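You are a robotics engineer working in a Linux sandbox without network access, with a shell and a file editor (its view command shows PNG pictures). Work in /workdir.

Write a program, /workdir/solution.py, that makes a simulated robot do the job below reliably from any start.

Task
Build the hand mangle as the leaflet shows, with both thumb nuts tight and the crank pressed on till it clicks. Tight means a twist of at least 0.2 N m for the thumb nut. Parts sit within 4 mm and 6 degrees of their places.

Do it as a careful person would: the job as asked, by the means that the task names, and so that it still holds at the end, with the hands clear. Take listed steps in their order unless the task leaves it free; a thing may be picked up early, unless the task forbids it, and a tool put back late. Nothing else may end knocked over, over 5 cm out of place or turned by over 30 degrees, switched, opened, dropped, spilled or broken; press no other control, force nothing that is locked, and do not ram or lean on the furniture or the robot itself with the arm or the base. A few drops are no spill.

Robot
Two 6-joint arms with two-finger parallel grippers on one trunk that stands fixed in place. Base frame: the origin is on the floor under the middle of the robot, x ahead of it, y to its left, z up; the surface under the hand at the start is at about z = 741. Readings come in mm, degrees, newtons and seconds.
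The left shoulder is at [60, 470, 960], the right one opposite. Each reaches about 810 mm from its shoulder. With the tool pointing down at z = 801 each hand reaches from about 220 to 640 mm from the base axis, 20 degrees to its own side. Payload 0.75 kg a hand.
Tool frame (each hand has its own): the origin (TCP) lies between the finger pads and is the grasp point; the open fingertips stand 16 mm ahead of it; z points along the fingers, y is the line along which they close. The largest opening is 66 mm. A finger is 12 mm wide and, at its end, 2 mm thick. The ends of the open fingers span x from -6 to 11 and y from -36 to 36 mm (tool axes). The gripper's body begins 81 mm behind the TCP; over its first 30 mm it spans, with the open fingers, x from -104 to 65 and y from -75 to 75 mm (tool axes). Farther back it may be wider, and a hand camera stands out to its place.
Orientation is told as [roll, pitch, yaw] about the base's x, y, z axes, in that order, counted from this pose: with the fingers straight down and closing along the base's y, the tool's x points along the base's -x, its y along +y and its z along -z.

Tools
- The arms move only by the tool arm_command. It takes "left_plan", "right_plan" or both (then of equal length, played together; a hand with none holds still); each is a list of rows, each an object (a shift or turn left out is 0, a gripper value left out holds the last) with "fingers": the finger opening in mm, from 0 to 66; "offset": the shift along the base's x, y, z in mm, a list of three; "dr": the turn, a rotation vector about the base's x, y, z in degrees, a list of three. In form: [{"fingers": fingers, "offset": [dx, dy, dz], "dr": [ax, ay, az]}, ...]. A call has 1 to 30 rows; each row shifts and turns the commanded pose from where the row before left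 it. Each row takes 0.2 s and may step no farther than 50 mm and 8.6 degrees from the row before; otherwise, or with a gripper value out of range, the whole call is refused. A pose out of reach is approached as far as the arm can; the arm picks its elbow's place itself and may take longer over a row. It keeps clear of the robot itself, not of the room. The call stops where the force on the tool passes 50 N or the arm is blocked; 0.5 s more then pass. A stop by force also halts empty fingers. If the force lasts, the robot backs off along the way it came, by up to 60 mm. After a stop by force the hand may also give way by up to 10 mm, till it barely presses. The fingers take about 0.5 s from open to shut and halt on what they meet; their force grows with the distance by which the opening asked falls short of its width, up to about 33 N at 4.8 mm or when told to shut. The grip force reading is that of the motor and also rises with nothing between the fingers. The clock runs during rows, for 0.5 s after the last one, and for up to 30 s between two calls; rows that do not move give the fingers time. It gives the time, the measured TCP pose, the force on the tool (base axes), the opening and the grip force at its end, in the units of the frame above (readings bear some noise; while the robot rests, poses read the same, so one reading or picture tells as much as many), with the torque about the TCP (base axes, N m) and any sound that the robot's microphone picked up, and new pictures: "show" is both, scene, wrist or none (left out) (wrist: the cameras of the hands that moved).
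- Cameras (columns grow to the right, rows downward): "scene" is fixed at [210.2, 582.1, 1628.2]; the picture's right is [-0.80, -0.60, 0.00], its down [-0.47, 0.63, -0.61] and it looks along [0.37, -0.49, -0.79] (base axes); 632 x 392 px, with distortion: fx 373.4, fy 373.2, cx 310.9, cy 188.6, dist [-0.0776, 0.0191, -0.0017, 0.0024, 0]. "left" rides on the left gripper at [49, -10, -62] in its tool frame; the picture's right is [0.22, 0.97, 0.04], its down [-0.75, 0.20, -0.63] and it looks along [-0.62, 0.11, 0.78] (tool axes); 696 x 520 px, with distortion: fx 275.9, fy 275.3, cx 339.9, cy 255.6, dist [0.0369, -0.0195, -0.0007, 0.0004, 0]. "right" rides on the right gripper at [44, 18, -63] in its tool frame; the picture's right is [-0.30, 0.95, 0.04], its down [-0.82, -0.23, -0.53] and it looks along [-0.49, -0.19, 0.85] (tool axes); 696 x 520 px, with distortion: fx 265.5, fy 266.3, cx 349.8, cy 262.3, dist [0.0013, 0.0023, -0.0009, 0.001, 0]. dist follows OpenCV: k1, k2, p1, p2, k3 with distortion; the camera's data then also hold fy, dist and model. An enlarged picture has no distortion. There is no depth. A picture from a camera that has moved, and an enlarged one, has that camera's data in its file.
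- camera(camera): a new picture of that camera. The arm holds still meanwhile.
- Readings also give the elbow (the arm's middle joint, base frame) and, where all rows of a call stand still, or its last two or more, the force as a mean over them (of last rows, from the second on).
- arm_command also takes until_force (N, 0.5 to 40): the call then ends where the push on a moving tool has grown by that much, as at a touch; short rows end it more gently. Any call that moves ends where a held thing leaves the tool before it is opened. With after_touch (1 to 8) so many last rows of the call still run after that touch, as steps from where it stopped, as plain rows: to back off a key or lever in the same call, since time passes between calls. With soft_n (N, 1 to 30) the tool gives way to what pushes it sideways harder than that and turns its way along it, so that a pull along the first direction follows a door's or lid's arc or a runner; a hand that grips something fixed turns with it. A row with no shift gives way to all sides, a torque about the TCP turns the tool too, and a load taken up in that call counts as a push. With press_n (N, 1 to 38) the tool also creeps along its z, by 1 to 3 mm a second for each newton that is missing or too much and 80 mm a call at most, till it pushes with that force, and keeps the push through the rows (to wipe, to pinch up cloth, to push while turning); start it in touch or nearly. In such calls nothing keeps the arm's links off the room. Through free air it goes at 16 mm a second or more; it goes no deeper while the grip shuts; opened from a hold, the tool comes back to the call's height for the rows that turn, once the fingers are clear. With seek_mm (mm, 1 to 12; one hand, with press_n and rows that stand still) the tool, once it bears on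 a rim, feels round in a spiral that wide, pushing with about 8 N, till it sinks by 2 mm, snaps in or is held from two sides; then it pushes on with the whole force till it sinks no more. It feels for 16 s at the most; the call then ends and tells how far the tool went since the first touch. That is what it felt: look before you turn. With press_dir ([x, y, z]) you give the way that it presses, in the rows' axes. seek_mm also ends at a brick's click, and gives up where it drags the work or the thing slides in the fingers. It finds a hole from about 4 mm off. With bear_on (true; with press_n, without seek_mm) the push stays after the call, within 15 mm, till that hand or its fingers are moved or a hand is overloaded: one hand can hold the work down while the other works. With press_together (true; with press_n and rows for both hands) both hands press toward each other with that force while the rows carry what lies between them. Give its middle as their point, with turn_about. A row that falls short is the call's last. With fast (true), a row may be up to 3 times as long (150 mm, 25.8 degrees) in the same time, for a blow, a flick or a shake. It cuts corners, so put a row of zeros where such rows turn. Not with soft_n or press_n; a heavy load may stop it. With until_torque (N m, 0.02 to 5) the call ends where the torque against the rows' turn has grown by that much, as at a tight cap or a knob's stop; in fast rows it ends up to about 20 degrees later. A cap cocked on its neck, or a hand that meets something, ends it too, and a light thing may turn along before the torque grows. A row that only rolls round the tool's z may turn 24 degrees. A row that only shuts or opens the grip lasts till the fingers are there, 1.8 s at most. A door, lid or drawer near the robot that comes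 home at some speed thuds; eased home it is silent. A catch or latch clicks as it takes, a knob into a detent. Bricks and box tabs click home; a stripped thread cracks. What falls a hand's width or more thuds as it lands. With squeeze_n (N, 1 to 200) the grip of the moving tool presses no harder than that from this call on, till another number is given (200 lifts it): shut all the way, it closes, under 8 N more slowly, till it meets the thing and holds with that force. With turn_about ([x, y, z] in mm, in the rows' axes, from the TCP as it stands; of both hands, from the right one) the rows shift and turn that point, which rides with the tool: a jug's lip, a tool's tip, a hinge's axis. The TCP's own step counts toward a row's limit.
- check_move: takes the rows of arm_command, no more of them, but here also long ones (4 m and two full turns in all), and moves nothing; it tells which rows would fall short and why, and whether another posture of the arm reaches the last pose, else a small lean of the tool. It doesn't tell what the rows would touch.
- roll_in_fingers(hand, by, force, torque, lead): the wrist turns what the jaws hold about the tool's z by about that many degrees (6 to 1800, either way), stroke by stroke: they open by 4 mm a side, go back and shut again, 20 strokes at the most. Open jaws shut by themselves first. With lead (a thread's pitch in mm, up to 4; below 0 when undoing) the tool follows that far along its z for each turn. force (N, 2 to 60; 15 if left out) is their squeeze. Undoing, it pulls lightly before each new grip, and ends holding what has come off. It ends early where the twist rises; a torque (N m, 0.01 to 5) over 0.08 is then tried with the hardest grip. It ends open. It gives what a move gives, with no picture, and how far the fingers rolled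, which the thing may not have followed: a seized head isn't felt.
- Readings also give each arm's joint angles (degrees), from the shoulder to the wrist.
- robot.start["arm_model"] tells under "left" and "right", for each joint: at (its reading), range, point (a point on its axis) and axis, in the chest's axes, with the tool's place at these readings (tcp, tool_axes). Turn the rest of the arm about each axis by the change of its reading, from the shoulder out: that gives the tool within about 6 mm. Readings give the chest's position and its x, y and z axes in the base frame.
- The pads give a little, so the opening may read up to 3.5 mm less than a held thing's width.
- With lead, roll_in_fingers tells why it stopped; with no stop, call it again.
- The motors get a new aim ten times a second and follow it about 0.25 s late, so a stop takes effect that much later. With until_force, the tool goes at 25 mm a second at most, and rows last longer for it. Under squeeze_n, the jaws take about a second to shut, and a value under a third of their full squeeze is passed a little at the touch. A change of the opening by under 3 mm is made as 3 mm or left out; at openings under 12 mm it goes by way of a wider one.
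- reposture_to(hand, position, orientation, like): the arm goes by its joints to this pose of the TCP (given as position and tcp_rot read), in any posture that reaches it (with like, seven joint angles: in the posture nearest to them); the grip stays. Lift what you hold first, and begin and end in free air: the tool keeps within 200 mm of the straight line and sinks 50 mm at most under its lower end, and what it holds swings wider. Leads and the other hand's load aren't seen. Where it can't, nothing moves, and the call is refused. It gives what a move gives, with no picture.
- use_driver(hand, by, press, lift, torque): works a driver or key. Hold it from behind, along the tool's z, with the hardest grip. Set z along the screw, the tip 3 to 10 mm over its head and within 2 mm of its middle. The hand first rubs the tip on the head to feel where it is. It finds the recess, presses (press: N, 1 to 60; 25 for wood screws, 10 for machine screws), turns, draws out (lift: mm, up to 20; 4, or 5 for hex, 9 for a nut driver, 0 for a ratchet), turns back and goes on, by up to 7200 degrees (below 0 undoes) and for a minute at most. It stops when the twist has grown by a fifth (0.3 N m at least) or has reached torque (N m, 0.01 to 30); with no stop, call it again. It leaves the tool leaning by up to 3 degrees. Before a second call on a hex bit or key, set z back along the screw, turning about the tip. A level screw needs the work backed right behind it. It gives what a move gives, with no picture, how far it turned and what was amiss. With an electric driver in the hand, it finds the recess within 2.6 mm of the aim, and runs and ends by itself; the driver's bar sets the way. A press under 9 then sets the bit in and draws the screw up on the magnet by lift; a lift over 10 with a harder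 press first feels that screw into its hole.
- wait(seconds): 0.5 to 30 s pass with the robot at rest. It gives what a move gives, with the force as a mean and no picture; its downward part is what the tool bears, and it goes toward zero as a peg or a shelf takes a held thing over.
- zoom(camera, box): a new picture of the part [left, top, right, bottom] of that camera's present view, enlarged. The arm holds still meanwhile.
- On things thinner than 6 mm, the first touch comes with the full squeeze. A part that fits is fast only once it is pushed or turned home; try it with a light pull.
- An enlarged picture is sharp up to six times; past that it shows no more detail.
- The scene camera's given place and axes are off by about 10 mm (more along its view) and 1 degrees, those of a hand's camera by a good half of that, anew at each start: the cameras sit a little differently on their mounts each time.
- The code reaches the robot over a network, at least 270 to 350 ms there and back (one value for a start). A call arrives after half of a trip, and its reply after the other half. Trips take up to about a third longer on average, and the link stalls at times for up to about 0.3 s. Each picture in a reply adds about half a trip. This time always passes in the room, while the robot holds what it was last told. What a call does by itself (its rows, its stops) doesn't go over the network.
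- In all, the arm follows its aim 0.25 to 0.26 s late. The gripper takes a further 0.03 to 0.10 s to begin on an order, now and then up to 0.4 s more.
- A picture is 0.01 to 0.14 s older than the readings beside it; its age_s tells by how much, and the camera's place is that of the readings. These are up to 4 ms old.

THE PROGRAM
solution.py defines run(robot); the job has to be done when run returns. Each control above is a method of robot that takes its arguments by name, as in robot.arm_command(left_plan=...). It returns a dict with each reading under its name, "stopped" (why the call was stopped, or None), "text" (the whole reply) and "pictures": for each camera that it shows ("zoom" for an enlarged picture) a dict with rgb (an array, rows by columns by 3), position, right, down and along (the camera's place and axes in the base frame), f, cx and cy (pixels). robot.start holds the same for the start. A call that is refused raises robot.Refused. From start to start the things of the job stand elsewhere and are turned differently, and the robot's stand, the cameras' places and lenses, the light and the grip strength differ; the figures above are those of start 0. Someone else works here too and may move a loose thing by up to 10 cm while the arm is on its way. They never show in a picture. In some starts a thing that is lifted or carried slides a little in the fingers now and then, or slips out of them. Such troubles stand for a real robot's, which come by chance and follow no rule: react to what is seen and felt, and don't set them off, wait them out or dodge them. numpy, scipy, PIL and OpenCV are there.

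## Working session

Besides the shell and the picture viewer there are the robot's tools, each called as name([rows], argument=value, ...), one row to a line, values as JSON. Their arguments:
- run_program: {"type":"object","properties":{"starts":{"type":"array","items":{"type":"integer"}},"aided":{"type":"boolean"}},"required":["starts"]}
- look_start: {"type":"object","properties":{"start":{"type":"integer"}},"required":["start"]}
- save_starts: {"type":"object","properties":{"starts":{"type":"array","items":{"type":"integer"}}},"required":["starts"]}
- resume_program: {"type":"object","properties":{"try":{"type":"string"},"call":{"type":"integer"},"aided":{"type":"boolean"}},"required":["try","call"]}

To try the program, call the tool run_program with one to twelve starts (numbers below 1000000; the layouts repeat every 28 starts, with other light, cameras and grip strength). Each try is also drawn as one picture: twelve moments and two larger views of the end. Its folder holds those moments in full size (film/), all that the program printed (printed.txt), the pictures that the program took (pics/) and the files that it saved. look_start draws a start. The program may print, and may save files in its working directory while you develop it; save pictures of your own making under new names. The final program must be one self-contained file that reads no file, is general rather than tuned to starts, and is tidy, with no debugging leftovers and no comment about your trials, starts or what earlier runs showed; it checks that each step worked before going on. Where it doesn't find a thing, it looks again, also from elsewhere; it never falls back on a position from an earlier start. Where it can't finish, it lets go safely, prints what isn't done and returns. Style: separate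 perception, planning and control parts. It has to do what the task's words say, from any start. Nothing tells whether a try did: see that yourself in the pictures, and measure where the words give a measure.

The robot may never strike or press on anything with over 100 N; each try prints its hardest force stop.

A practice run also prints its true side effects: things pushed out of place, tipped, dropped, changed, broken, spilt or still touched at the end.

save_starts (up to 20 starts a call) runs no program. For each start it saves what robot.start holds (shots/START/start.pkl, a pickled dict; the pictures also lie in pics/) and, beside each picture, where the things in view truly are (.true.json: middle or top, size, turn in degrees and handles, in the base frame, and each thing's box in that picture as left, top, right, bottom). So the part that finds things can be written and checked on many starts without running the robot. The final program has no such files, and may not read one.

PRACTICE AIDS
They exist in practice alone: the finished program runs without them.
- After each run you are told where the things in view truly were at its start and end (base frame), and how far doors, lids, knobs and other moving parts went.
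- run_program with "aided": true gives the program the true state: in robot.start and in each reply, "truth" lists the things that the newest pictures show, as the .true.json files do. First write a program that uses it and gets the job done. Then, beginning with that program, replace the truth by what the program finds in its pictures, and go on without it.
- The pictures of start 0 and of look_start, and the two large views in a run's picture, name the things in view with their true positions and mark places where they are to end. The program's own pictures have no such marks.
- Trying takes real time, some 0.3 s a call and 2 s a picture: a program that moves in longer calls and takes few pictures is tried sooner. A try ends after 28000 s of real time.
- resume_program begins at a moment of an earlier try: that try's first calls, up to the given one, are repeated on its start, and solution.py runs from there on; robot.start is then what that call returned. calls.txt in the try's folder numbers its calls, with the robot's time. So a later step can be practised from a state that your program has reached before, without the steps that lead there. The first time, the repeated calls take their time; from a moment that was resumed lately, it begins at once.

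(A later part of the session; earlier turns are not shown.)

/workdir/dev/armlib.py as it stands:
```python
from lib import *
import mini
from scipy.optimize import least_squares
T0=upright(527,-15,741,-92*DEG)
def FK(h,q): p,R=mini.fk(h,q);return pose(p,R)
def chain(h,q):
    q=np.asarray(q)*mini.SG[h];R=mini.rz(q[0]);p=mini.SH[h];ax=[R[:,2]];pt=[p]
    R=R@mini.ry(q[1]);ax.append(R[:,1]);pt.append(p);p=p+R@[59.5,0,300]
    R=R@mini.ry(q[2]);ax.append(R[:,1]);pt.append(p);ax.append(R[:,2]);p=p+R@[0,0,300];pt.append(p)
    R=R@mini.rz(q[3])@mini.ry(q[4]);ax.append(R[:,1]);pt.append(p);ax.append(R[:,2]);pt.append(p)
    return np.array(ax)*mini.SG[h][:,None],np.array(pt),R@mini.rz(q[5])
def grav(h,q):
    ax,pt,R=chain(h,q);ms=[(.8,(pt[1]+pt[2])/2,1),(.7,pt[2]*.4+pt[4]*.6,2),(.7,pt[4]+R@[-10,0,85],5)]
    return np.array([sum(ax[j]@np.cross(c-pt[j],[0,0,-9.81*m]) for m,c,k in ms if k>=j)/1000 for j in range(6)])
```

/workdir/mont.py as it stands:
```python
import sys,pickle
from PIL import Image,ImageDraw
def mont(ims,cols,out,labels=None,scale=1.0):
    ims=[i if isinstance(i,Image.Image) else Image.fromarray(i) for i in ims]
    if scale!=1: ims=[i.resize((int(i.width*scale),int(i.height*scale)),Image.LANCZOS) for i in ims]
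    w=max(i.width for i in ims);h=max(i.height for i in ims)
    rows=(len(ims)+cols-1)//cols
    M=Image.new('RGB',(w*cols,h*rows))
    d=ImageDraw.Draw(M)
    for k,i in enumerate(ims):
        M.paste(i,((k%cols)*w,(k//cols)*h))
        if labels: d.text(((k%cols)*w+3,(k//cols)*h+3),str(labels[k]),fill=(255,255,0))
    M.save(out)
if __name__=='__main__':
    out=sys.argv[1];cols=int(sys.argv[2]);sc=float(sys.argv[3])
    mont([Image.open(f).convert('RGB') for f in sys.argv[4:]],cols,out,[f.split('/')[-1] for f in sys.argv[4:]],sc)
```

```bash
cd /workdir && cat dev/lib.py dev/fitbase.py dev/fitparts.py dev/crank.py; sed -n 1,30p dev/fit2.py
```

```text
import glob,pickle,sys,os,time
sys.path.insert(0,'/workdir')
def _load():
    for f in sorted(glob.glob('/workdir/src/*.py')):
        exec(compile(open(f).read(),f,'exec'),globals())
_load()
from mont import mont
np.set_printoptions(precision=2,suppress=True,linewidth=170)
def campose(c):
    A=np.array([c['right'],c['down'],c['along']],float).T
    u,_,v=np.linalg.svd(A)
    return pose(c['position'],u@v)
def draw(pic,items,scale=1,screens=()):
    im=pic.rgb.copy()
    if scale!=1: im=cv2.resize(im,None,fx=scale,fy=scale,interpolation=cv2.INTER_CUBIC)
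    for it in items:
        sh,T=it[:2];col=it[2] if len(it)>2 else (0,255,255)
        o=Outline(pic,sh,T,screens,900)
        for u in (o.pixels+.5)*scale-.5:
            x,y=int(round(u[0])),int(round(u[1]))
            if 0<=y<im.shape[0] and 0<=x<im.shape[1]: im[y,x]=col
    return im
def fit_params(make,g,obs,free,iters=4,reach=5,verbose=True):
    """obs: list of [pictures, T, screens]; joint pose+parameter fit. make(g)->Shape"""
    for it in range(iters):
        sh=make(g);H=np.eye(len(free))*0.3;b=np.zeros(len(free))
        alt=[]
        for k in free:
            g2=dict(g);g2[k]+=0.01;alt.append(make(g2))
        for o in obs:
            pics,T,scr=o;pv=apply(T,sh.middle)
            f=refine_pose(pics,sh,T,T,pv,freedom(pv,3,2),scr,reaches=(reach,));T=o[1]=f.pose
            Js=[];rs=[];ws=[]
            for p in pics:
                ol=Outline(p,sh,T,scr,900)
                if len(ol)==0: continue
                eye=apply(inverse(T),p.eye);E=sh.edges(eye)
                from scipy.spatial import cKDTree
                idx=cKDTree(E[:,:3]).query(apply(inverse(T),ol.points))[1]
                J=ol.jacobian(pv);cols=[]
                for a in alt:
                    E2=a.edges(eye)
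                    d=(E2[idx,:3]-E[idx,:3]) if len(E2)==len(E) else E2[cKDTree(E2[:,:3]).query(E[idx,:3])[1],:3]-E[idx,:3]
                    cols.append((J[:,:3]*(d@T[:3,:3].T)).sum(1)/0.01)
                off,st=ol.nearby_edges(reach);L=st*np.exp(-.5*(off/(reach/2.5))**2);k=(np.arange(len(ol)),L.argmax(1))
                Js.append(np.c_[J,np.array(cols).T]);rs.append(off[k]);ws.append(L[k]*ol.weights/np.hypot(.5,.12*norm(J[:,:3],axis=1))**2*.2)
            if not Js: continue
            J=np.concatenate(Js);r=np.concatenate(rs);w=np.concatenate(ws)
            A=J.T@(J*w[:,None]);v=J.T@(w*r);A[:6,:6]+=np.diag([.01]*3+[100]*3)
            Ai=np.linalg.inv(A[:6,:6]);H+=A[6:,6:]-A[6:,:6]@Ai@A[:6,6:];b+=v[6:]-A[6:,:6]@Ai@v[:6]
        d=np.linalg.solve(H,b)
        for k,x in zip(free,d): g[k]+=1.3*x
    if verbose: print({k:(round(float(g[k]),2),round(float(s),2)) for k,s in zip(free,np.sqrt(np.diag(np.linalg.inv(H))))})
    return g
import mini
def FK(h,q): p,R=mini.fk(h,q);return pose(p,R)
_s0=pickle.load(open('/workdir/shots/0/start.pkl','rb'))
M0={h:inverse(pose(_s0[h+'_position'],mini.rpy2R(_s0[h+'_tcp_rot'])))@campose(_s0['pictures'][h]) for h in('left','right')}
def truecam0(h,c):
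    T=campose(c)@inverse(M0[h]);q=mini.ik(h,T[:3,3],T[:3,:3])
    return FK(h,q+mini.OFF[h])@M0[h]@shift(-1.3,-2,-3)
from lib import *
D=pickle.load(open('../runs/007_start0/data.pkl','rb'))['pics'][:64]
g=dict(zp=10,xi=100,xo=135.6,yf=-14,yb=51.4,zt=44,hx=118,hy=33,hw=7.5,px=56,py=-49.5,ry0=-27,ry1=36,rx=79,rl=30,rs0=-14.7,rs1=25.6,rw=1.5,rh=4,pw=7,pd=10,pz=85,pr=4,pt=3,er=2.5,L=150,W=65,top=97)
def make(g):
    s=Shape();e=g['er'];L,W,zp=g['L'],g['W'],g['zp']
    s.block((-L+1,-W+1,1),(L-1,W-1,zp))
    for k in(-1,1):
        s.rod((-L+4,k*(W-e),zp-e),(L-4,k*(W-e),zp-e),e,ends=(0,0),solid=False,sides=.6)
        s.rod((k*(L-e),-W+4,zp-e),(k*(L-e),W-4,zp-e),e,ends=(0,0),solid=False,sides=.6)
        a,b=sorted((k*g['xi'],k*g['xo']))
        s.box((a,g['yf'],zp),(b,g['yb'],g['zt']))
        s.rectangle((k*g['hx'],g['hy'],g['zt']),g['hw'],g['hw'],2)
        s.block((k*g['px']-g['pw']+.5,g['py']-g['pd']+.5,zp),(k*g['px']+g['pw']-.5,g['py']+g['pd']-.5,g['pz']))
        for i in(-1,1):
            for j in(-1,1):
                x,y=k*g['px']+i*(g['pw']-2),g['py']+j*(g['pd']-2)
                s.rod((x,y,zp+2),(x,y,g['pz']-2),2,ends=(0,0),solid=False,sides=.5)
        s.rod((k*g['px'],g['py'],g['pz']),(k*g['px'],g['py'],95),g['pr'],ends=(.5,0))
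        s.circle(np.array((k*g['px'],g['py'],g['top'])),Z,g['pt'],2)
        s.box((k*g['rx']-g['rw'],g['rs0'],zp),(k*g['rx']+g['rw'],g['rs1'],zp+g['rh']),.4,0,.4)
        y=g['ry0'] if k<0 else g['ry1']
        s.box((-g['rl'],y-g['rw'],zp),(g['rl'],y+g['rw'],zp+g['rh']),.4,0,.4)
    return s
if __name__=='__main__':
  sh=make(g);T0=upright(527,-15,741,-92*DEG);obs=[]
  for i in range(0,64,2):
    cam=campose(D[i][2]);P=[Picture(D[i+k][2],cam) for k in (0,1)]
    pv=apply(T0,sh.middle);T=turn(cam[:3,0],4*DEG,cam[:3,3])@T0
    B=np.c_[freedom(pv,8,1),freedom(pv,0,3,cam[:3,3])]
    t=time.time();f=fit_pose(P[:1],sh,T,pv,B);f=fit_pose(P[1:],sh,f.pose,pv,freedom(pv,3,1.5))
    print(i,round(f.match,2),f.count,twist_between(T0,f.pose,cam[:3,3])*[1,1,1,57,57,57],round(time.time()-t,2))
    obs.append([P[1:],f.pose,[]])
  free=[k for k in g if k not in('L','W','top')]
  fit_params(make,g,obs,free,5,5)
  fit_params(make,g,obs,free,3,3)
  pickle.dump((g,[o[1] for o in obs]),open('base.pkl','wb'))
  sh=make(g);mont([draw(obs[k][0][0],[(sh,obs[k][1])],1.4) for k in (0,10,16,23)],2,'../m.png')
from lib import *
D=pickle.load(open('../runs/009_start0/data.pkl','rb'))['pics']
D6=pickle.load(open('../runs/006_start0/data.pkl','rb'))['pics']
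D7=pickle.load(open('../runs/007_start0/data.pkl','rb'))['pics']
def P(d): return Picture(d[2],truecam0(d[1],d[2]))
def bearing(h,top,bot):
  def make(g):
    s=Shape();y1=g['y1'];y0=y1-64;gy=g['gy'];r=g['gr'];w=15
    s.block((-w,y0,0),(w,y1,h if not top else h-6))
    for z,on,sg in((h,top,-1),(0,bot,1)):
        c=g['gc']
        if on:
            half=np.sqrt(r*r-c*c);a=np.arcsin(c/r)
            s.rectangle((0,(y0+gy-half)/2,z),w,(gy-half-y0)/2);s.rectangle((0,(y1+gy+half)/2,z),w,(y1-gy-half)/2)
            for x in(-w,w): s.path([(x,gy+r*np.cos(t),z+sg*(r*np.sin(t)-c)) for t in np.linspace(a,np.pi-a,9)])
            if z: s.block((-w,y0,0),(w,gy-half,h)).block((-w,gy+half,0),(w,y1,h))
        else: s.rectangle((0,y1-32,z),w,32)
    for x in(-w,w):
        for y in(y0,y1): s.path([(x,y,0),(x,y,h)])
    s.rectangle((0,0,h),g['hx'],g['hy'],2)
    return s
  return make
def roller(ext):
  def make(g):
    s=Shape();s.rod((-g['b'],0,0),(g['b'],0,0),22)
    for k,e in((-1,134),(1,ext)):
        s.rod((k*g['b'],0,0),(k*g['c'],0,0),g['cr']);s.rod((k*g['c'],0,0),(k*(e-g['ch']),0,0),g['ar'],ends=(.5,1))
    return s
  return make
def bar(g):
    s=Shape().box((-135,-14,0),(135,14,14))
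    for k in(-1,1): s.rectangle((k*g['x'],0,14),g['hx'],g['hy'],2)
    return s
def shelf(g):
    s=Shape().box((-70,-24,0),(70,24,15))
    for k in(-1,1): s.circle(np.array((k*g['x'],g['y'],15)),Z,g['r'],2)
    return s
def washer(g): return Shape().rod((0,0,.6),(0,0,3.4),13).circle(np.array((0,0,4)),Z,g['r']).circle(np.array((0,0,4)),Z,g['ro']).circle(np.array((0,0,3.3)),Z,g['ri'])
def nut(g): return Shape().rod((0,0,g['z0']),(0,0,g['z1']),g['R']).circle(np.array((0,0,g['z1']+.6)),Z,g['r'],2)
def post(g):
    s=Shape().box((-7,-7,1),(7,7,g['z1']));s.rectangle((0,0,g['z2']),g['w'],g['w']);s.rod((0,0,g['z2']),(0,0,195),g['r'],ends=(0,1));return s
def go(name,make,g,views,T0,free=None,sh=6,rot=2,yaw=2,skip=False):
    obs=[];s=make(g)
    for d,T in zip(views,T0 if isinstance(T0,list) else [T0]*99):
        p=P(d);pv=apply(T,s.middle)
        f=fit_pose([p],s,T,pv,freedom(pv,sh,(rot,rot,yaw)));obs.append([[p],f.pose,[]])
        print(name,round(f.match,2),twist_between(T,f.pose,pv)*[1,1,1,57,57,57])
    if not skip: fit_params(make,g,obs,free or list(g),5,7,False);fit_params(make,g,obs,free or list(g),4,3)
    for o in obs[:2]: ims.append(draw(o[0][0],[(make(g),o[1])]))
    return obs
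ims=[]
def bp(x,y,z,yaw): return upright(x,y,z,yaw*DEG)@shift(0,14,0)
if __name__=='__main__':
  gb=dict(y1=18,gy=-28,gr=7,gc=1,hx=7.7,hy=7.7)
  go('beech',bearing(33,1,0),dict(gb),[D[41],D[43]],bp(580,-515,741,-135))
  go('red',bearing(44,1,1),dict(gb),[D[53],D[55],D6[1]],[bp(408,-46,741,11)]*2+[bp(515,-298,747,-92)])
  go('black',bearing(23,0,1),dict(gb),[D[57],D[59],D6[2]],[bp(323,-13,741,-53)]*2+[bp(499,-362,747,-118)])
  gr=dict(b=85,c=100,cr=9,ar=6,ch=1)
  go('short',roller(134),dict(gr),[D[i] for i in(1,3,5,7,9,11,13,15)],upright(521,352,769,171*DEG))
  go('long',roller(162),dict(gr),[D[i] for i in(1,3,5,7,9,11,13,15)],upright(535,425,769,171*DEG)@shift(-14,0,0))
  go('bar',bar,dict(x=117,hx=8,hy=8),[D[i] for i in(21,23,17,19,1,5)],upright(519,277,747,171*DEG))
  go('shelf',shelf,dict(x=55,y=0,r=4.5),[D[29],D[31]],upright(369,180,746,-90*DEG),rot=4)
  go('washer',washer,dict(r=5,ro=12.4,ri=4.3),[D[45],D[47],D6[4]],upright(379,-339,755,0),rot=.5,yaw=0)
  go('nut',nut,dict(z0=4,z1=17,R=13,r=4.6),[D[49],D[51],D6[8]],upright(432,-367,747,0),rot=.5,yaw=0,sh=(8,8,2),skip=True)
  go('post',post,dict(z1=172,z2=175,w=5,r=4),[D6[6],D6[6]],[upright(570,-244,747,-164*DEG),upright(589,-294,747,2*DEG)],rot=.5,sh=3)
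  mont(ims,5,'../m.png',None,.6)
from fitparts import *
def tri(pics,us):
    A=np.zeros((3,3));b=np.zeros(3)
    for p,u in zip(pics,us):
        d=unit(p.rays(u));M=np.eye(3)-np.outer(d,d);A+=M;b+=M@p.eye
    return np.linalg.solve(A,b)
def crank(g):
    s=Shape();L=g['L'];R=g['R'];w=g['w']
    s.rod((0,0,0),(L,0,0),g['hr'])
    s.box((g['a0'],-w,-R-g['ov']),(g['a1'],w,-10))
    s.rod((g['a1'],0,-R),(g['m'],0,-R),g['r0'],g['r1'],ends=(1,0))
    s.rod((g['m'],0,-R),(g['e'],0,-R),g['r1'],g['r2'],ends=(0,1))
    return s
if __name__=='__main__':
  pics=[P(D[i]) for i in(33,35,37,39)]
  hub=tri(pics,[(580,211),(566,297),(445,424),(535,380)]);end=tri(pics,[(243,359),(226,310),(260,181),(220,231)]);root=tri(pics,[(410,397),(325,370),(210,337),(276,410)])
  print(hub,end,root,norm(end-root),norm(root-hub))
  x=unit(end-root);z=unit(hub-root-(hub-root)@x*x);T=pose(hub-24*x,np.c_[x,np.cross(z,x),z]);print(T,(root-hub)@x)
  g=dict(L=24,R=norm(hub-root),w=7,hr=12,a0=15,a1=22,ov=7,m=50,e=24+norm(end-root),r0=7,r1=9,r2=7)
  obs=go('crank',crank,g,[D[i] for i in(33,35,37,39)],T,sh=3,rot=4,yaw=4)
  fit_params(crank,g,obs,list(g),5,5);fit_params(crank,g,obs,list(g),5,3)
  for o in obs: print(o[1][:3].round(2).tolist())
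  mont([draw(o[0][0],[(crank(g),o[1])],1.4) for o in obs],2,'../m.png')
from fitparts import *
import fitparts,fitbase
def nut(g): return Shape().rod((0,0,g['z0']),(0,0,17.5),g['R'],ends=(.5,1)).circle(np.array((0,0,18)),Z,g['r'],2).rod((0,0,0),(0,0,g['z0']),g['c'],ends=(.5,0))
def spring(g):
    s=Shape().rod((0,0,1),(0,0,27),g['R'],ends=(.7,1),solid=False).block((-9,-9,0),(9,9,g['h'] if 0 else 20))
    s.circle(np.array((0,0,27)),Z,g['r']);return s
def rr(hx,hy,r,z):
    return [(sx*(hx-r)+r*np.cos(a),sy*(hy-r)+r*np.sin(a),z) for k,(sx,sy) in enumerate([(1,1),(-1,1),(-1,-1),(1,-1)]) for a in (k+np.arange(4)/3)*np.pi/2]
def pan(g):
    s=Shape().path(rr(75,28,g['r'],g['zt']),closed=True).path(rr(75-g['t'],28-g['t'],g['r']-g['t'],g['zt']),.6,closed=True).path(rr(g['bx'],g['by'],g['r'],g['zb']),closed=True)
    for k in(-1,1): s.block((-72,k*27-.8,1),(72,k*27+.8,19)).block((k*74-.8,-25,1),(k*74+.8,25,19))
    return s.block((-73,-26,0),(73,26,1.5))
def post(g):
    s=Shape().box((-7,-7,g['z0']),(7,7,171.5),foot=1);s.rectangle((0,0,0),g['w'],g['w']);return s
def holder(g): return Shape().box((-g['w'],-g['w'],0),(g['w'],g['w'],g['h'])).rectangle((0,0,g['h']),g['i'],g['i'])
go('nut',nut,dict(z0=4,R=13,r=4.6,c=9),[D[49],D[51],D6[8]],upright(432,-367,747,0),rot=.5,yaw=0,sh=(8,8,2))
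go('spring',spring,dict(R=14,r=11.5),[D6[3]],upright(474,-404,747,0),rot=.5,yaw=0,sh=(3,3,1))
go('pan',pan,dict(r=6,t=2,zt=19.5,bx=74.5,by=27.5,zb=1),[D[25],D[27],D[1]],upright(584,199,747,171*DEG),rot=.5,sh=3)
go('post',post,dict(z0=2,w=5),[D6[5]],upright(570,-244,747,-164*DEG),rot=.5,sh=3)
go('holder',holder,dict(w=16,h=26,i=8),[D6[5],D6[5]],[upright(589,-294,747,-92*DEG),upright(591,-230,747,-92*DEG)],rot=.5,sh=(4,4,1),yaw=5)
mont(fitparts.ims,4,'../m.png',None,.72)
import fitbase
g=fitbase.g;g.update(zp=12,xo=134,yf=-15,yb=52.5,hx=117,hw=7.3,px=55,py=-50,pw=8,pd=9,pz=84,rx=78.5,pt=2.8,rh=4)
_,Ts=pickle.load(open('base.pkl','rb'));obs=[[[Picture(D7[2*i+1][2],campose(D7[2*i][2]))],Ts[i],[]] for i in range(32)]
fit_params(fitbase.make,g,obs,[k for k in g if k not in('L','W','top','er','rh')],4,3)
fit_params(fitbase.make,g,obs,['rh','rw','ry0','ry1','rx','zp','top'],3,3)
```

View /workdir/start0/pics/000_scene.png

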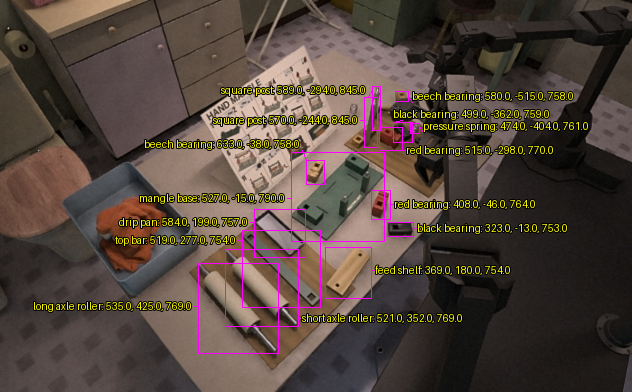

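```bash
cd /workdir && ls shots/0 shots/0/pics start0/pics; python3 -c "
import json,glob
for f in glob.glob('shots/0/**/*.true.json',recursive=True)[:1]:
    print(f); d=json.load(open(f)); 
    for t in (d if isinstance(d,list) else d.get('things',d)): print(t)
"; cat runs/013*/calls.txt | head -5
```

```text
shots/0:
pics
start.pkl

shots/0/pics:
000_left.json
000_left.png
000_left.true.json
000_right.json
000_right.png
000_right.true.json
000_scene.json
000_scene.png
000_scene.true.json

start0/pics:
000_left.json
000_left.png
000_right.json
000_right.png
000_scene.json
000_scene.png
shots/0/pics/000_scene.true.json
{'name': 'mangle base', 'centre': [527.0, -15.0, 790.0], 'size': [300.0, 130.0, 97.0], 'yaw': -92.0, 'tilt': 0, 'foot_top_z': [741.0, 838.0], 'box': [291, 152, 384, 241]}
{'name': 'drip pan', 'centre': [584.0, 199.0, 757.0], 'size': [150.0, 56.0, 20.0], 'yaw': 171.0, 'tilt': 0, 'foot_top_z': [747.0, 767.0], 'box': [254, 209, 305, 257]}
{'name': 'feed shelf', 'centre': [369.0, 180.0, 754.0], 'size': [140.0, 48.0, 15.0], 'yaw': -90.0, 'tilt': 4, 'foot_top_z': [741.0, 766.0], 'box': [325, 247, 371, 298]}
{'name': 'top bar', 'centre': [519.0, 277.0, 754.0], 'size': [270.0, 28.0, 14.0], 'yaw': 171.0, 'tilt': 0, 'foot_top_z': [747.0, 761.0], 'box': [242, 230, 320, 307]}
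{'name': 'long axle roller', 'centre': [535.0, 425.0, 769.0], 'size': [44.0, 44.0, 296.0], 'yaw': 81.0, 'tilt': 90, 'foot_top_z': [746.0, 792.0], 'box': [198, 263, 278, 353]}
{'name': 'short axle roller', 'centre': [521.0, 352.0, 769.0], 'size': [44.0, 44.0, 268.0], 'yaw': 81.0, 'tilt': 90, 'foot_top_z': [746.0, 792.0], 'box': [225, 249, 298, 326]}
{'name': 'square post', 'centre': [570.0, -244.0, 845.0], 'size': [14.0, 14.0, 195.0], 'yaw': -164.0, 'tilt': 0, 'foot_top_z': [747.0, 942.0], 'box': [364, 97, 377, 147]}
{'name': 'beech bearing', 'centre': [633.0, -38.0, 758.0], 'size': [30.0, 64.0, 33.0], 'yaw': -167.0, 'tilt': 0, 'foot_top_z': [741.0, 774.0], 'box': [306, 160, 324, 184]}
{'name': 'red bearing', 'centre': [515.0, -298.0, 770.0], 'size': [30.0, 64.0, 44.0], 'yaw': -92.0, 'tilt': 0, 'foot_top_z': [747.0, 792.0], 'box': [379, 127, 402, 150]}
{'name': 'black bearing', 'centre': [499.0, -362.0, 759.0], 'size': [30.0, 64.0, 23.0], 'yaw': -118.0, 'tilt': 0, 'foot_top_z': [747.0, 770.0], 'box': [393, 122, 412, 142]}
{'name': 'pressure spring', 'centre': [474.0, -404.0, 761.0], 'size': [28.0, 28.0, 28.0], 'yaw': 17.0, 'tilt': 0, 'foot_top_z': [747.0, 775.0], 'box': [410, 123, 419, 133]}
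{'name': 'thick washer', 'centre': [379.0, -339.0, 757.0], 'size': [26.0, 26.0, 4.0], 'yaw': 88.0, 'tilt': 0, 'foot_top_z': [755.0, 759.0]}
{'name': 'square post', 'centre': [589.0, -294.0, 845.0], 'size': [14.0, 14.0, 195.0], 'yaw': 2.0, 'tilt': 0, 'foot_top_z': [747.0, 942.0], 'box': [372, 86, 380, 130]}
{'name': 'beech bearing', 'centre': [580.0, -515.0, 758.0], 'size': [30.0, 64.0, 33.0], 'yaw': -135.0, 'tilt': 0, 'foot_top_z': [741.0, 774.0], 'box': [395, 91, 408, 101]}
{'name': 'red bearing', 'centre': [408.0, -46.0, 764.0], 'size': [30.0, 64.0, 44.0], 'yaw': 11.0, 'tilt': 0, 'foot_top_z': [741.0, 786.0], 'box': [371, 190, 390, 219]}
{'name': 'black bearing', 'centre': [323.0, -13.0, 753.0], 'size': [30.0, 64.0, 23.0], 'yaw': -53.0, 'tilt': 0, 'foot_top_z': [741.0, 764.0], 'box': [387, 222, 413, 236]}
1 2.4 s arm_command
2 4.3 s arm_command
3 5.4 s arm_command
4 6.5 s arm_command
5 6.9 s zoom
```

```bash
cd /workdir && python3 -c "
import pickle
s=pickle.load(open('shots/0/start.pkl','rb'))
for k,v in s.items():
    if k=='pictures':
        for c,p in v.items(): print(c,{a:(b if a!='rgb' else b.shape) for a,b in p.items()})
    elif k=='truth': print(k,len(v))
    else: print(k,repr(v)[:700])
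"; cat dev/plot.py mont.py dev/show.py; ls runs runs/010*
```

```text
stopped None
text 'time_s: 0.0\nleft_position: [287.2, 19.8, 1061.0]\nleft_tcp_rot: [0.9, 0.5, -0.3]\nleft_ft_force: [0.0, 0.0, 0.1]\nleft_torque: [0.03, -0.01, 0.06]\nleft_gripper_width: 66.0\nleft_grasp_force: 0.0\nleft_joint angles: [63.2, 35.2, 0.0, 37.3, 0.1, 108.5, 62.8]\nleft_elbow: [159.8, 272.0, 1171.0]\nright_position: [381.5, -234.0, 1018.7]\nright_tcp_rot: [-0.4, 0.8, 0.2]\nright_ft_force: [0.4, 0.5, -0.4]\nright_torque: [-0.03, 0.04, -0.04]\nright_gripper_width: 66.0\nright_grasp_force: 0.0\nright_joint angles: [36.2, 8.5, 0.0, 87.1, 0.1, 85.3, 36.0]\nright_elbow: [143.0, -409.0, 1247.8]\nchest position: [-0.0, -0.2, 960.0]\nchest axes: [[1.0, 0.0, 0.0], [0.0, 1.0, 0.0], [0.0, 0.0, 1.0]]'
time_s 0.0
left_position [287.2, 19.8, 1061.0]
left_tcp_rot [0.9, 0.5, -0.3]
left_ft_force [0.0, 0.0, 0.1]
left_torque [0.03, -0.01, 0.06]
left_gripper_width 66.0
left_grasp_force 0.0
left_joint angles [63.2, 35.2, 0.0, 37.3, 0.1, 108.5, 62.8]
left_elbow [159.8, 272.0, 1171.0]
right_position [381.5, -234.0, 1018.7]
right_tcp_rot [-0.4, 0.8, 0.2]
right_ft_force [0.4, 0.5, -0.4]
right_torque [-0.03, 0.04, -0.04]
right_gripper_width 66.0
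right_grasp_force 0.0
right_joint angles [36.2, 8.5, 0.0, 87.1, 0.1, 85.3, 36.0]
right_elbow [143.0, -409.0, 1247.8]
chest position [-0.0, -0.2, 960.0]
chest axes [[1.0, 0.0, 0.0], [0.0, 1.0, 0.0], [0.0, 0.0, 1.0]]
scene {'position': array([ 210.2,  582.1, 1628.2]), 'right': array([-0.7995, -0.6006,  0.    ]), 'down': array([-0.4741,  0.6311, -0.614 ]), 'along': array([ 0.3688, -0.4909, -0.7893]), 'f': 373.4, 'cx': 310.9, 'cy': 188.6, 'fy': 373.2, 'dist': array([-0.0776,  0.0191, -0.0017,  0.0024,  0.    ]), 'model': 'radial', 'age_s': 0.118, 'rgb': (392, 632, 3)}
right {'position': array([ 338.9, -215.6, 1082.8]), 'right': array([ 0.2928,  0.9547, -0.0519]), 'down': array([ 0.8256, -0.2251,  0.5174]), 'along': array([ 0.4823, -0.1944, -0.8542]), 'f': 265.5, 'cx': 349.8, 'cy': 262.3, 'fy': 266.3, 'dist': array([ 0.0013,  0.0023, -0.0009,  0.001 ,  0.    ]), 'model': 'radial', 'age_s': 0.044, 'rgb': (520, 696, 3)}
left {'position': array([ 238.3,    8.4, 1121.9]), 'right': array([-0.2165,  0.9759, -0.0257]), 'down': array([0.7571, 0.1844, 0.6267]), 'along': array([ 0.6164,  0.1162, -0.7788]), 'f': 275.9, 'cx': 339.9, 'cy': 255.6, 'fy': 275.3, 'dist': array([ 0.0369, -0.0195, -0.0007,  0.0004,  0.    ]), 'model': 'radial', 'age_s': 0.051, 'rgb': (520, 696, 3)}
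arm_model {'left': {'at': [63.18, 35.22, 0.01, 37.31, 0.12, 108.49, 62.85], 'range': [[-175.0, 175.0], [-104.0, 70.0], [0.0, 0.0], [2.0, 178.0], [-175.0, 175.0], [-105.0, 126.0], [-175.0, 175.0]], 'point': [[60.0, 470.0, -48.1], [60.0, 470.0, 0.0], [60.0, 470.0, 0.0], [160.0, 272.2, 210.8], [246.1, 101.9, 270.8], [289.1, 16.8, 300.8], [288.1, 18.4, 196.1]], 'axis': [[0.0, 0.0, -1.0], [0.8924, 0.4512, 0.0], [0.0, 0.0, 0.0], [0.8924, 0.4512, 0.0], [-0.4304, 0.8513, -0.3003], [0.8927, 0.4506, -0.002], [0.0098, -0.0149, 0.9998]], 'slides': [False, False, False, False, False, False, False], 'tcp': [287.2, 19.8, 101.1], 'tool_axes': [[-0.9999, 0.0056, 0.0091], [0.0057, 0.9999, 0.0148], [-0.009, 0.0149, -0.9
import numpy as np,cv2
def plot(series,out,W=900,H=250,cols=2):
    ims=[]
    for name,ys in series:
        im=np.full((H,W,3),255,np.uint8);al=np.concatenate([np.ravel(y) for y in ys]);lo,hi=al.min(),al.max()+1e-9
        for t in np.linspace(lo,hi,5):
            y=int(H-10-(t-lo)/(hi-lo)*(H-20));cv2.line(im,(0,y),(W,y),(220,220,220));cv2.putText(im,'%.2f'%t,(0,y),0,.4,(0,0,0))
        for y,c in zip(ys,[(255,0,0),(0,0,255),(0,160,0),(0,0,0)]):
            P=np.c_[45+np.arange(len(y))/len(y)*(W-50),H-10-(np.array(y)-lo)/(hi-lo)*(H-20)].astype(np.int32)
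            cv2.polylines(im,[P],False,c)
            for p in P: cv2.circle(im,tuple(map(int,p)),1,c)
        cv2.putText(im,name,(W//2,15),0,.5,(0,0,0));ims.append(im)
    while len(ims)%cols: ims.append(np.full((H,W,3),255,np.uint8))
    cv2.imwrite(out,np.vstack([np.hstack(ims[i:i+cols]) for i in range(0,len(ims),cols)]))
import sys,pickle
from PIL import Image,ImageDraw
def mont(ims,cols,out,labels=None,scale=1.0):
    ims=[i if isinstance(i,Image.Image) else Image.fromarray(i) for i in ims]
    if scale!=1: ims=[i.resize((int(i.width*scale),int(i.height*scale)),Image.LANCZOS) for i in ims]
    w=max(i.width for i in ims);h=max(i.height for i in ims)
    rows=(len(ims)+cols-1)//cols
    M=Image.new('RGB',(w*cols,h*rows))
    d=ImageDraw.Draw(M)
    for k,i in enumerate(ims):
        M.paste(i,((k%cols)*w,(k//cols)*h))
        if labels: d.text(((k%cols)*w+3,(k//cols)*h+3),str(labels[k]),fill=(255,255,0))
    M.save(out)
if __name__=='__main__':
    out=sys.argv[1];cols=int(sys.argv[2]);sc=float(sys.argv[3])
    mont([Image.open(f).convert('RGB') for f in sys.argv[4:]],cols,out,[f.split('/')[-1] for f in sys.argv[4:]],sc)
import sys,pickle
sys.path.insert(0,'/workdir')
from mont import mont
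D=pickle.load(open(sys.argv[1],'rb'))['pics']
idx=eval(sys.argv[2]) if len(sys.argv)>2 else range(len(D))
mont([D[i][2]['rgb'] for i in idx],int(sys.argv[3]) if len(sys.argv)>3 else 3,'/workdir/m.png',['%d %s'%(i,D[i][0]) for i in idx],float(sys.argv[4]) if len(sys.argv)>4 else 1)
runs:
002_start0
003_start0
004_start0
005_start0
006_start0
007_start0
008_start0
009_start0
010_start0
011_start0
012_start0
012_start1
012_start2
012_start3
013_start0

runs/010_start0:
calls.txt
data.pkl
film
film.png
pics
printed.txt
solution.py
```

```bash
cd /workdir && python3 -c "
import pickle
from mont import mont
ims=[pickle.load(open(f'shots/{k}/start.pkl','rb'))['pictures']['scene']['rgb'] for k in (2,3,5,6,7,8)]
mont(ims,3,'m.png')
"
```

```text
(no output)
```

View /workdir/m.png

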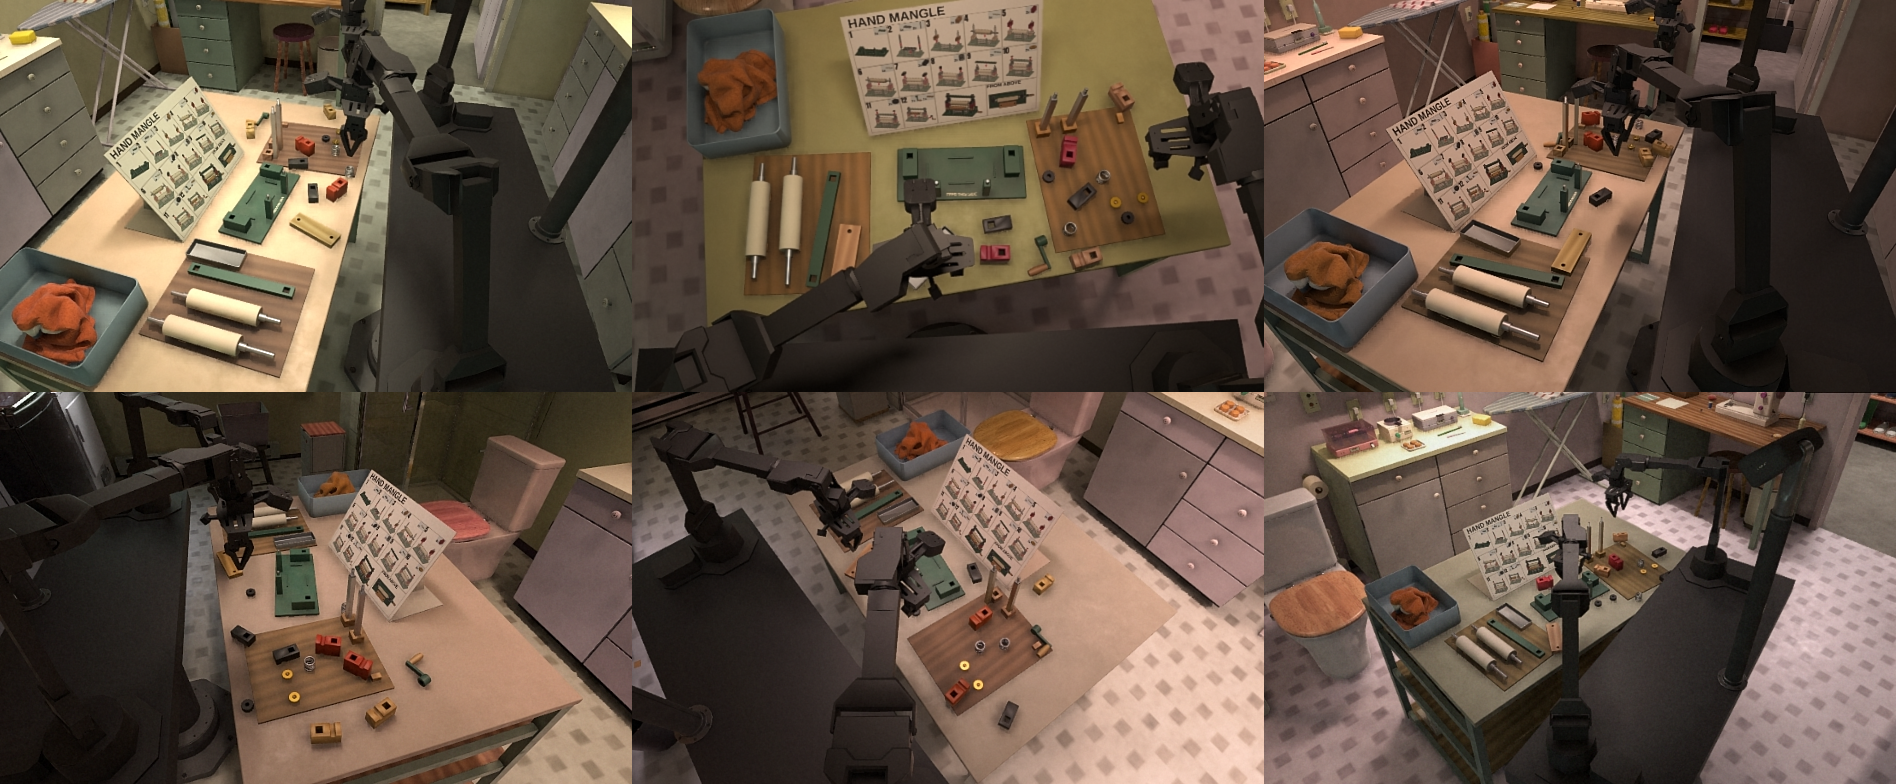

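```bash
cd /workdir && cat dev/lag.py dev/jit.py; tail -n 32 runs/012_start0/solution.py; tail -n 22 runs/013_start0/solution.py; python3 -c "
import pickle
D=pickle.load(open('runs/009_start0/data.pkl','rb'))['pics']
print({k:(v if k!='rgb' else v.shape) for k,v in D[1][2].items()})
L=pickle.load(open('runs/010_start0/data.pkl','rb'))['log']
print(L[-1][2].keys()); print(L[-1][2]['text'])
"
```

```text
from lib import *
from armlib import grav,chain
from scipy.optimize import least_squares
for st in range(4):
  L=pickle.load(open(f'../runs/012_start{st}/data.pkl','rb'))
  for h in('left','right'):
    Q0=np.array([mini.ik(h,l[3][h+'_position'],mini.rpy2R(l[3][h+'_tcp_rot'])) for l in L])*mini.SG[h]
    Q=np.array([mini.qof(l[3],h) for l in L])*mini.SG[h]
    print('pose vs joints',np.degrees(Q-Q0).mean(0),np.degrees(Q-Q0).std(0))
    P=[mini.fk(h,l[0][h]) for l in L];G=np.array([grav('right',q) for q in Q]);dQ=np.degrees(np.diff(Q,axis=0,prepend=Q[:1]))
    def model(x):
        C=np.array([mini.ik(h,p+x[:3],R@rotation_matrix(x[3:]*DEG)) for p,R in P])*mini.SG[h]
        E=np.degrees(Q-C);out=[];res=[]
        for j in range(6):
            m=np.abs(dQ[:,j])>.25;A=np.c_[np.ones(m.sum()),G[m,j],-np.sign(dQ[m,j])]
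            y=np.linalg.lstsq(A,E[m,j],rcond=1e-6)[0];r=E[m,j]-A@y;out.append('%5.2f %5.2f %4.2f (%4.2f)'%(*y,r.std()));res.append(r)
        return np.concatenate(res),out,E,C
    s=least_squares(lambda x:np.r_[model(x)[0],x*.05],np.zeros(6));_,out,E,C=model(s.x)
    print(st,h[0],s.x,'\n   ',' | '.join(out))
    if st==0 and h=='right':
        dC=np.degrees(np.diff(C,axis=0,prepend=C[:1]))
        for i in list(range(1,38)): print(L[i][1],L[i][2],dC[i].round(2),dQ[i].round(2),E[i].round(2))
from lib import *
from fitbase import make,g
g.update(zp=12,xo=134,yf=-15,yb=52.5,hx=117,hw=7.3,px=55,py=-50,pw=8,pd=9,pz=84,rx=78.5,pt=2.8)
sh=make(g);D=pickle.load(open('../runs/013_start0/data.pkl','rb'))['pics']
T=upright(527,-15,741,-92*DEG);pv=apply(T,sh.middle);prev=None
p0=None
for d in D:
    cam=truecam0('right',d[2]);p=Picture(d[2],cam)
    f=fit_pose([p],sh,T,pv,freedom(pv,4,1.5));
    if p0 is None: T=f.pose;p0=1
    vis=T@inverse(f.pose)@cam
    if prev is not None:
        tip=apply(cam,[0,0,250])
        print(d[0],round(f.match,2),twist_between(prev[0],cam,tip)*[1,1,1,57,57,57],twist_between(prev[1],vis,tip)*[1,1,1,57,57,57],twist_between(cam,vis,tip)*[1,1,1,57,57,57])
    prev=(cam,vis)
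    for t in b.last.get('truth',[]):
        if name in t['name']: print(t)
def run(robot):
    np.set_printoptions(suppress=True,linewidth=160)
    b=Bot2(robot);rng=np.random.default_rng(1);log=[]
    q={h:ik(h,b.pos(h),b.R(h)) for h in SH}
    for h in SH: b.cmd[h]=(b.pos(h),b.R(h))
    def go(t,slow=1,hold=0):
        for n in range(slow,200):
            P={h:[fk(h,q[h]+(t[h]-q[h])*k/n) for k in range(n+1)] for h in SH}
            if all(np.linalg.norm(a[0]-c[0])<45 and Rot.from_matrix(a[1]@c[1].T).magnitude()<np.radians(8.3) for h in SH for a,c in zip(P[h],P[h][1:])): break
        rows={h:b.rows(h,P[h][1:]+[P[h][-1]]*hold) for h in SH}
        for i in range(0,n+hold,30):
            r=b.upd(robot.arm_command(left_plan=rows['left'][i:i+30],right_plan=rows['right'][i:i+30]))
        if r['stopped']: print(r['stopped'])
        q.update(t);log.append(({h:q[h].copy() for h in SH},n,hold,{k:v for k,v in r.items() if k!='pictures'}))
    def rnd(h):
        while True:
            s=1 if h=='left' else -1
            p=np.array([rng.uniform(300,620),s*rng.uniform(200,520),rng.uniform(1010,1100)])
            R=tool(rng.uniform(-70,70),rng.uniform(0,65),rng.uniform(-90,90));x=ik(h,p,R)
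            if ok(x) and (p-200*R[:,2])[1]*s>150 and abs(x[3])<1.7: return x
    go({h:ik(h,[330,s*330,1100],radial(h,[330,s*330,1100],0)) for h,s in(('left',1),('right',-1))})
    for k in range(12):
        go({h:rnd(h) for h in SH},hold=k%2)
        go(dict(q))
        for j in range(6):
            go({h:q[h]+np.radians(rng.choice([-1,1],6)*rng.uniform(0.1,2,6)*[.5,1,1,.7,.7,.7]) for h in SH},hold=k%2)
        d={h:np.radians(rng.choice([-1,1],6)) for h in SH}
        go({h:q[h]+2*d[h] for h in SH},hold=k%2)
        for j in range(3): go({h:q[h]+.1*d[h] for h in SH},hold=k%2)
    pickle.dump(log,open('data.pkl','wb'))
    return r
def grip(b,h,w,n=1,**kw):
    r=b.send(h,[b.cmd[h]]*n,w,**kw);print('grip',h,w,r[h+'_gripper_width'],r[h+'_grasp_force'],r[h+'_ft_force'],r['time_s']);return r
def truth(b,name):
    for t in b.last.get('truth',[]):
        if name in t['name']: print(t)
def run(robot):
    np.set_printoptions(suppress=True,linewidth=160)
    b=Bot2(robot)
    for hh in SH: b.cmd[hh]=(b.pos(hh),R0)
    b.jmove('left',[330,330,1050],radial('left',[330,330,1050],0))
    h='right';P=(527,-15,780)
    b.jmove(h,*viewpose(h,P,270,25,40))
    q=ik(h,*b.cmd[h]);d=np.radians([1,1,-1,1,1,1])
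    q=q+d*1.5;b.send(h,[fk(h,q)])
    for k in range(14):
        q=q+d*.08;b.send(h,[fk(h,q)]*(1 if k<7 else 4))
        r=b.upd(robot.zoom(camera=h,box=[174,40,522,300]));b.pics.append(('j',h,r['pictures']['zoom'],{k:v for k,v in b.last.items() if k!='pictures'}))
    for k in range(4):
        b.upd(robot.wait(seconds=2))
        r=b.upd(robot.zoom(camera=h,box=[174,40,522,300]));b.pics.append(('w',h,r['pictures']['zoom'],{k:v for k,v in b.last.items() if k!='pictures'}))
    b.save()
{'position': array([ 523.6,  530.7, 1058.6]), 'right': array([ 0.9702,  0.2169, -0.1078]), 'down': array([ 0.227 , -0.6596,  0.7165]), 'along': array([ 0.0843, -0.7197, -0.6892]), 'f': 492.9, 'cx': 321.2, 'cy': 450.2, 'age_s': 0.046, 'rgb': (517, 696, 3)}
dict_keys(['stopped', 'text', 'time_s', 'left_position', 'left_tcp_rot', 'left_ft_force', 'left_torque', 'left_gripper_width', 'left_grasp_force', 'left_joint angles', 'left_elbow', 'right_position', 'right_tcp_rot', 'right_ft_force', 'right_torque', 'right_gripper_width', 'right_grasp_force', 'right_joint angles', 'right_elbow', "right joints allow a turn about the tool's z of", 'chest position', 'chest axes', 'stops so far', 'truth'])
time_s: 70.8
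left_position: [329.0, 327.7, 1054.6]
left_tcp_rot: [-0.2, 1.3, -27.6]
left_ft_force: [1.3, -0.5, 0.1]
left_torque: [0.03, 0.11, -0.01]
left_gripper_width: 66.0
left_grasp_force: 0.1
left_joint angles: [27.8, -9.5, 0.0, 101.7, 0.2, 89.2, 0.1]
left_elbow: [68.0, 466.0, 1265.9]
right_position: [388.2, -71.3, 920.7]
right_tcp_rot: [0.5, -23.2, -0.9]
right_ft_force: [1.1, 0.6, -3.9]
right_torque: [0.09, -0.12, 0.06]
right_gripper_width: 65.7
right_grasp_force: 0.1
right_joint angles: [57.9, 26.3, 0.0, 82.8, -22.6, 59.9, 68.2]
right_elbow: [159.0, -311.9, 1203.3]
right joints allow a turn about the tool's z of: [100.0, -240.0]
chest position: [-0.0, -0.1, 959.9]
chest axes: [[1.0, 0.0, 0.0], [0.0, 1.0, 0.0], [0.0, 0.0, 1.0]]
stops so far: 3, the hardest at 70 N
```

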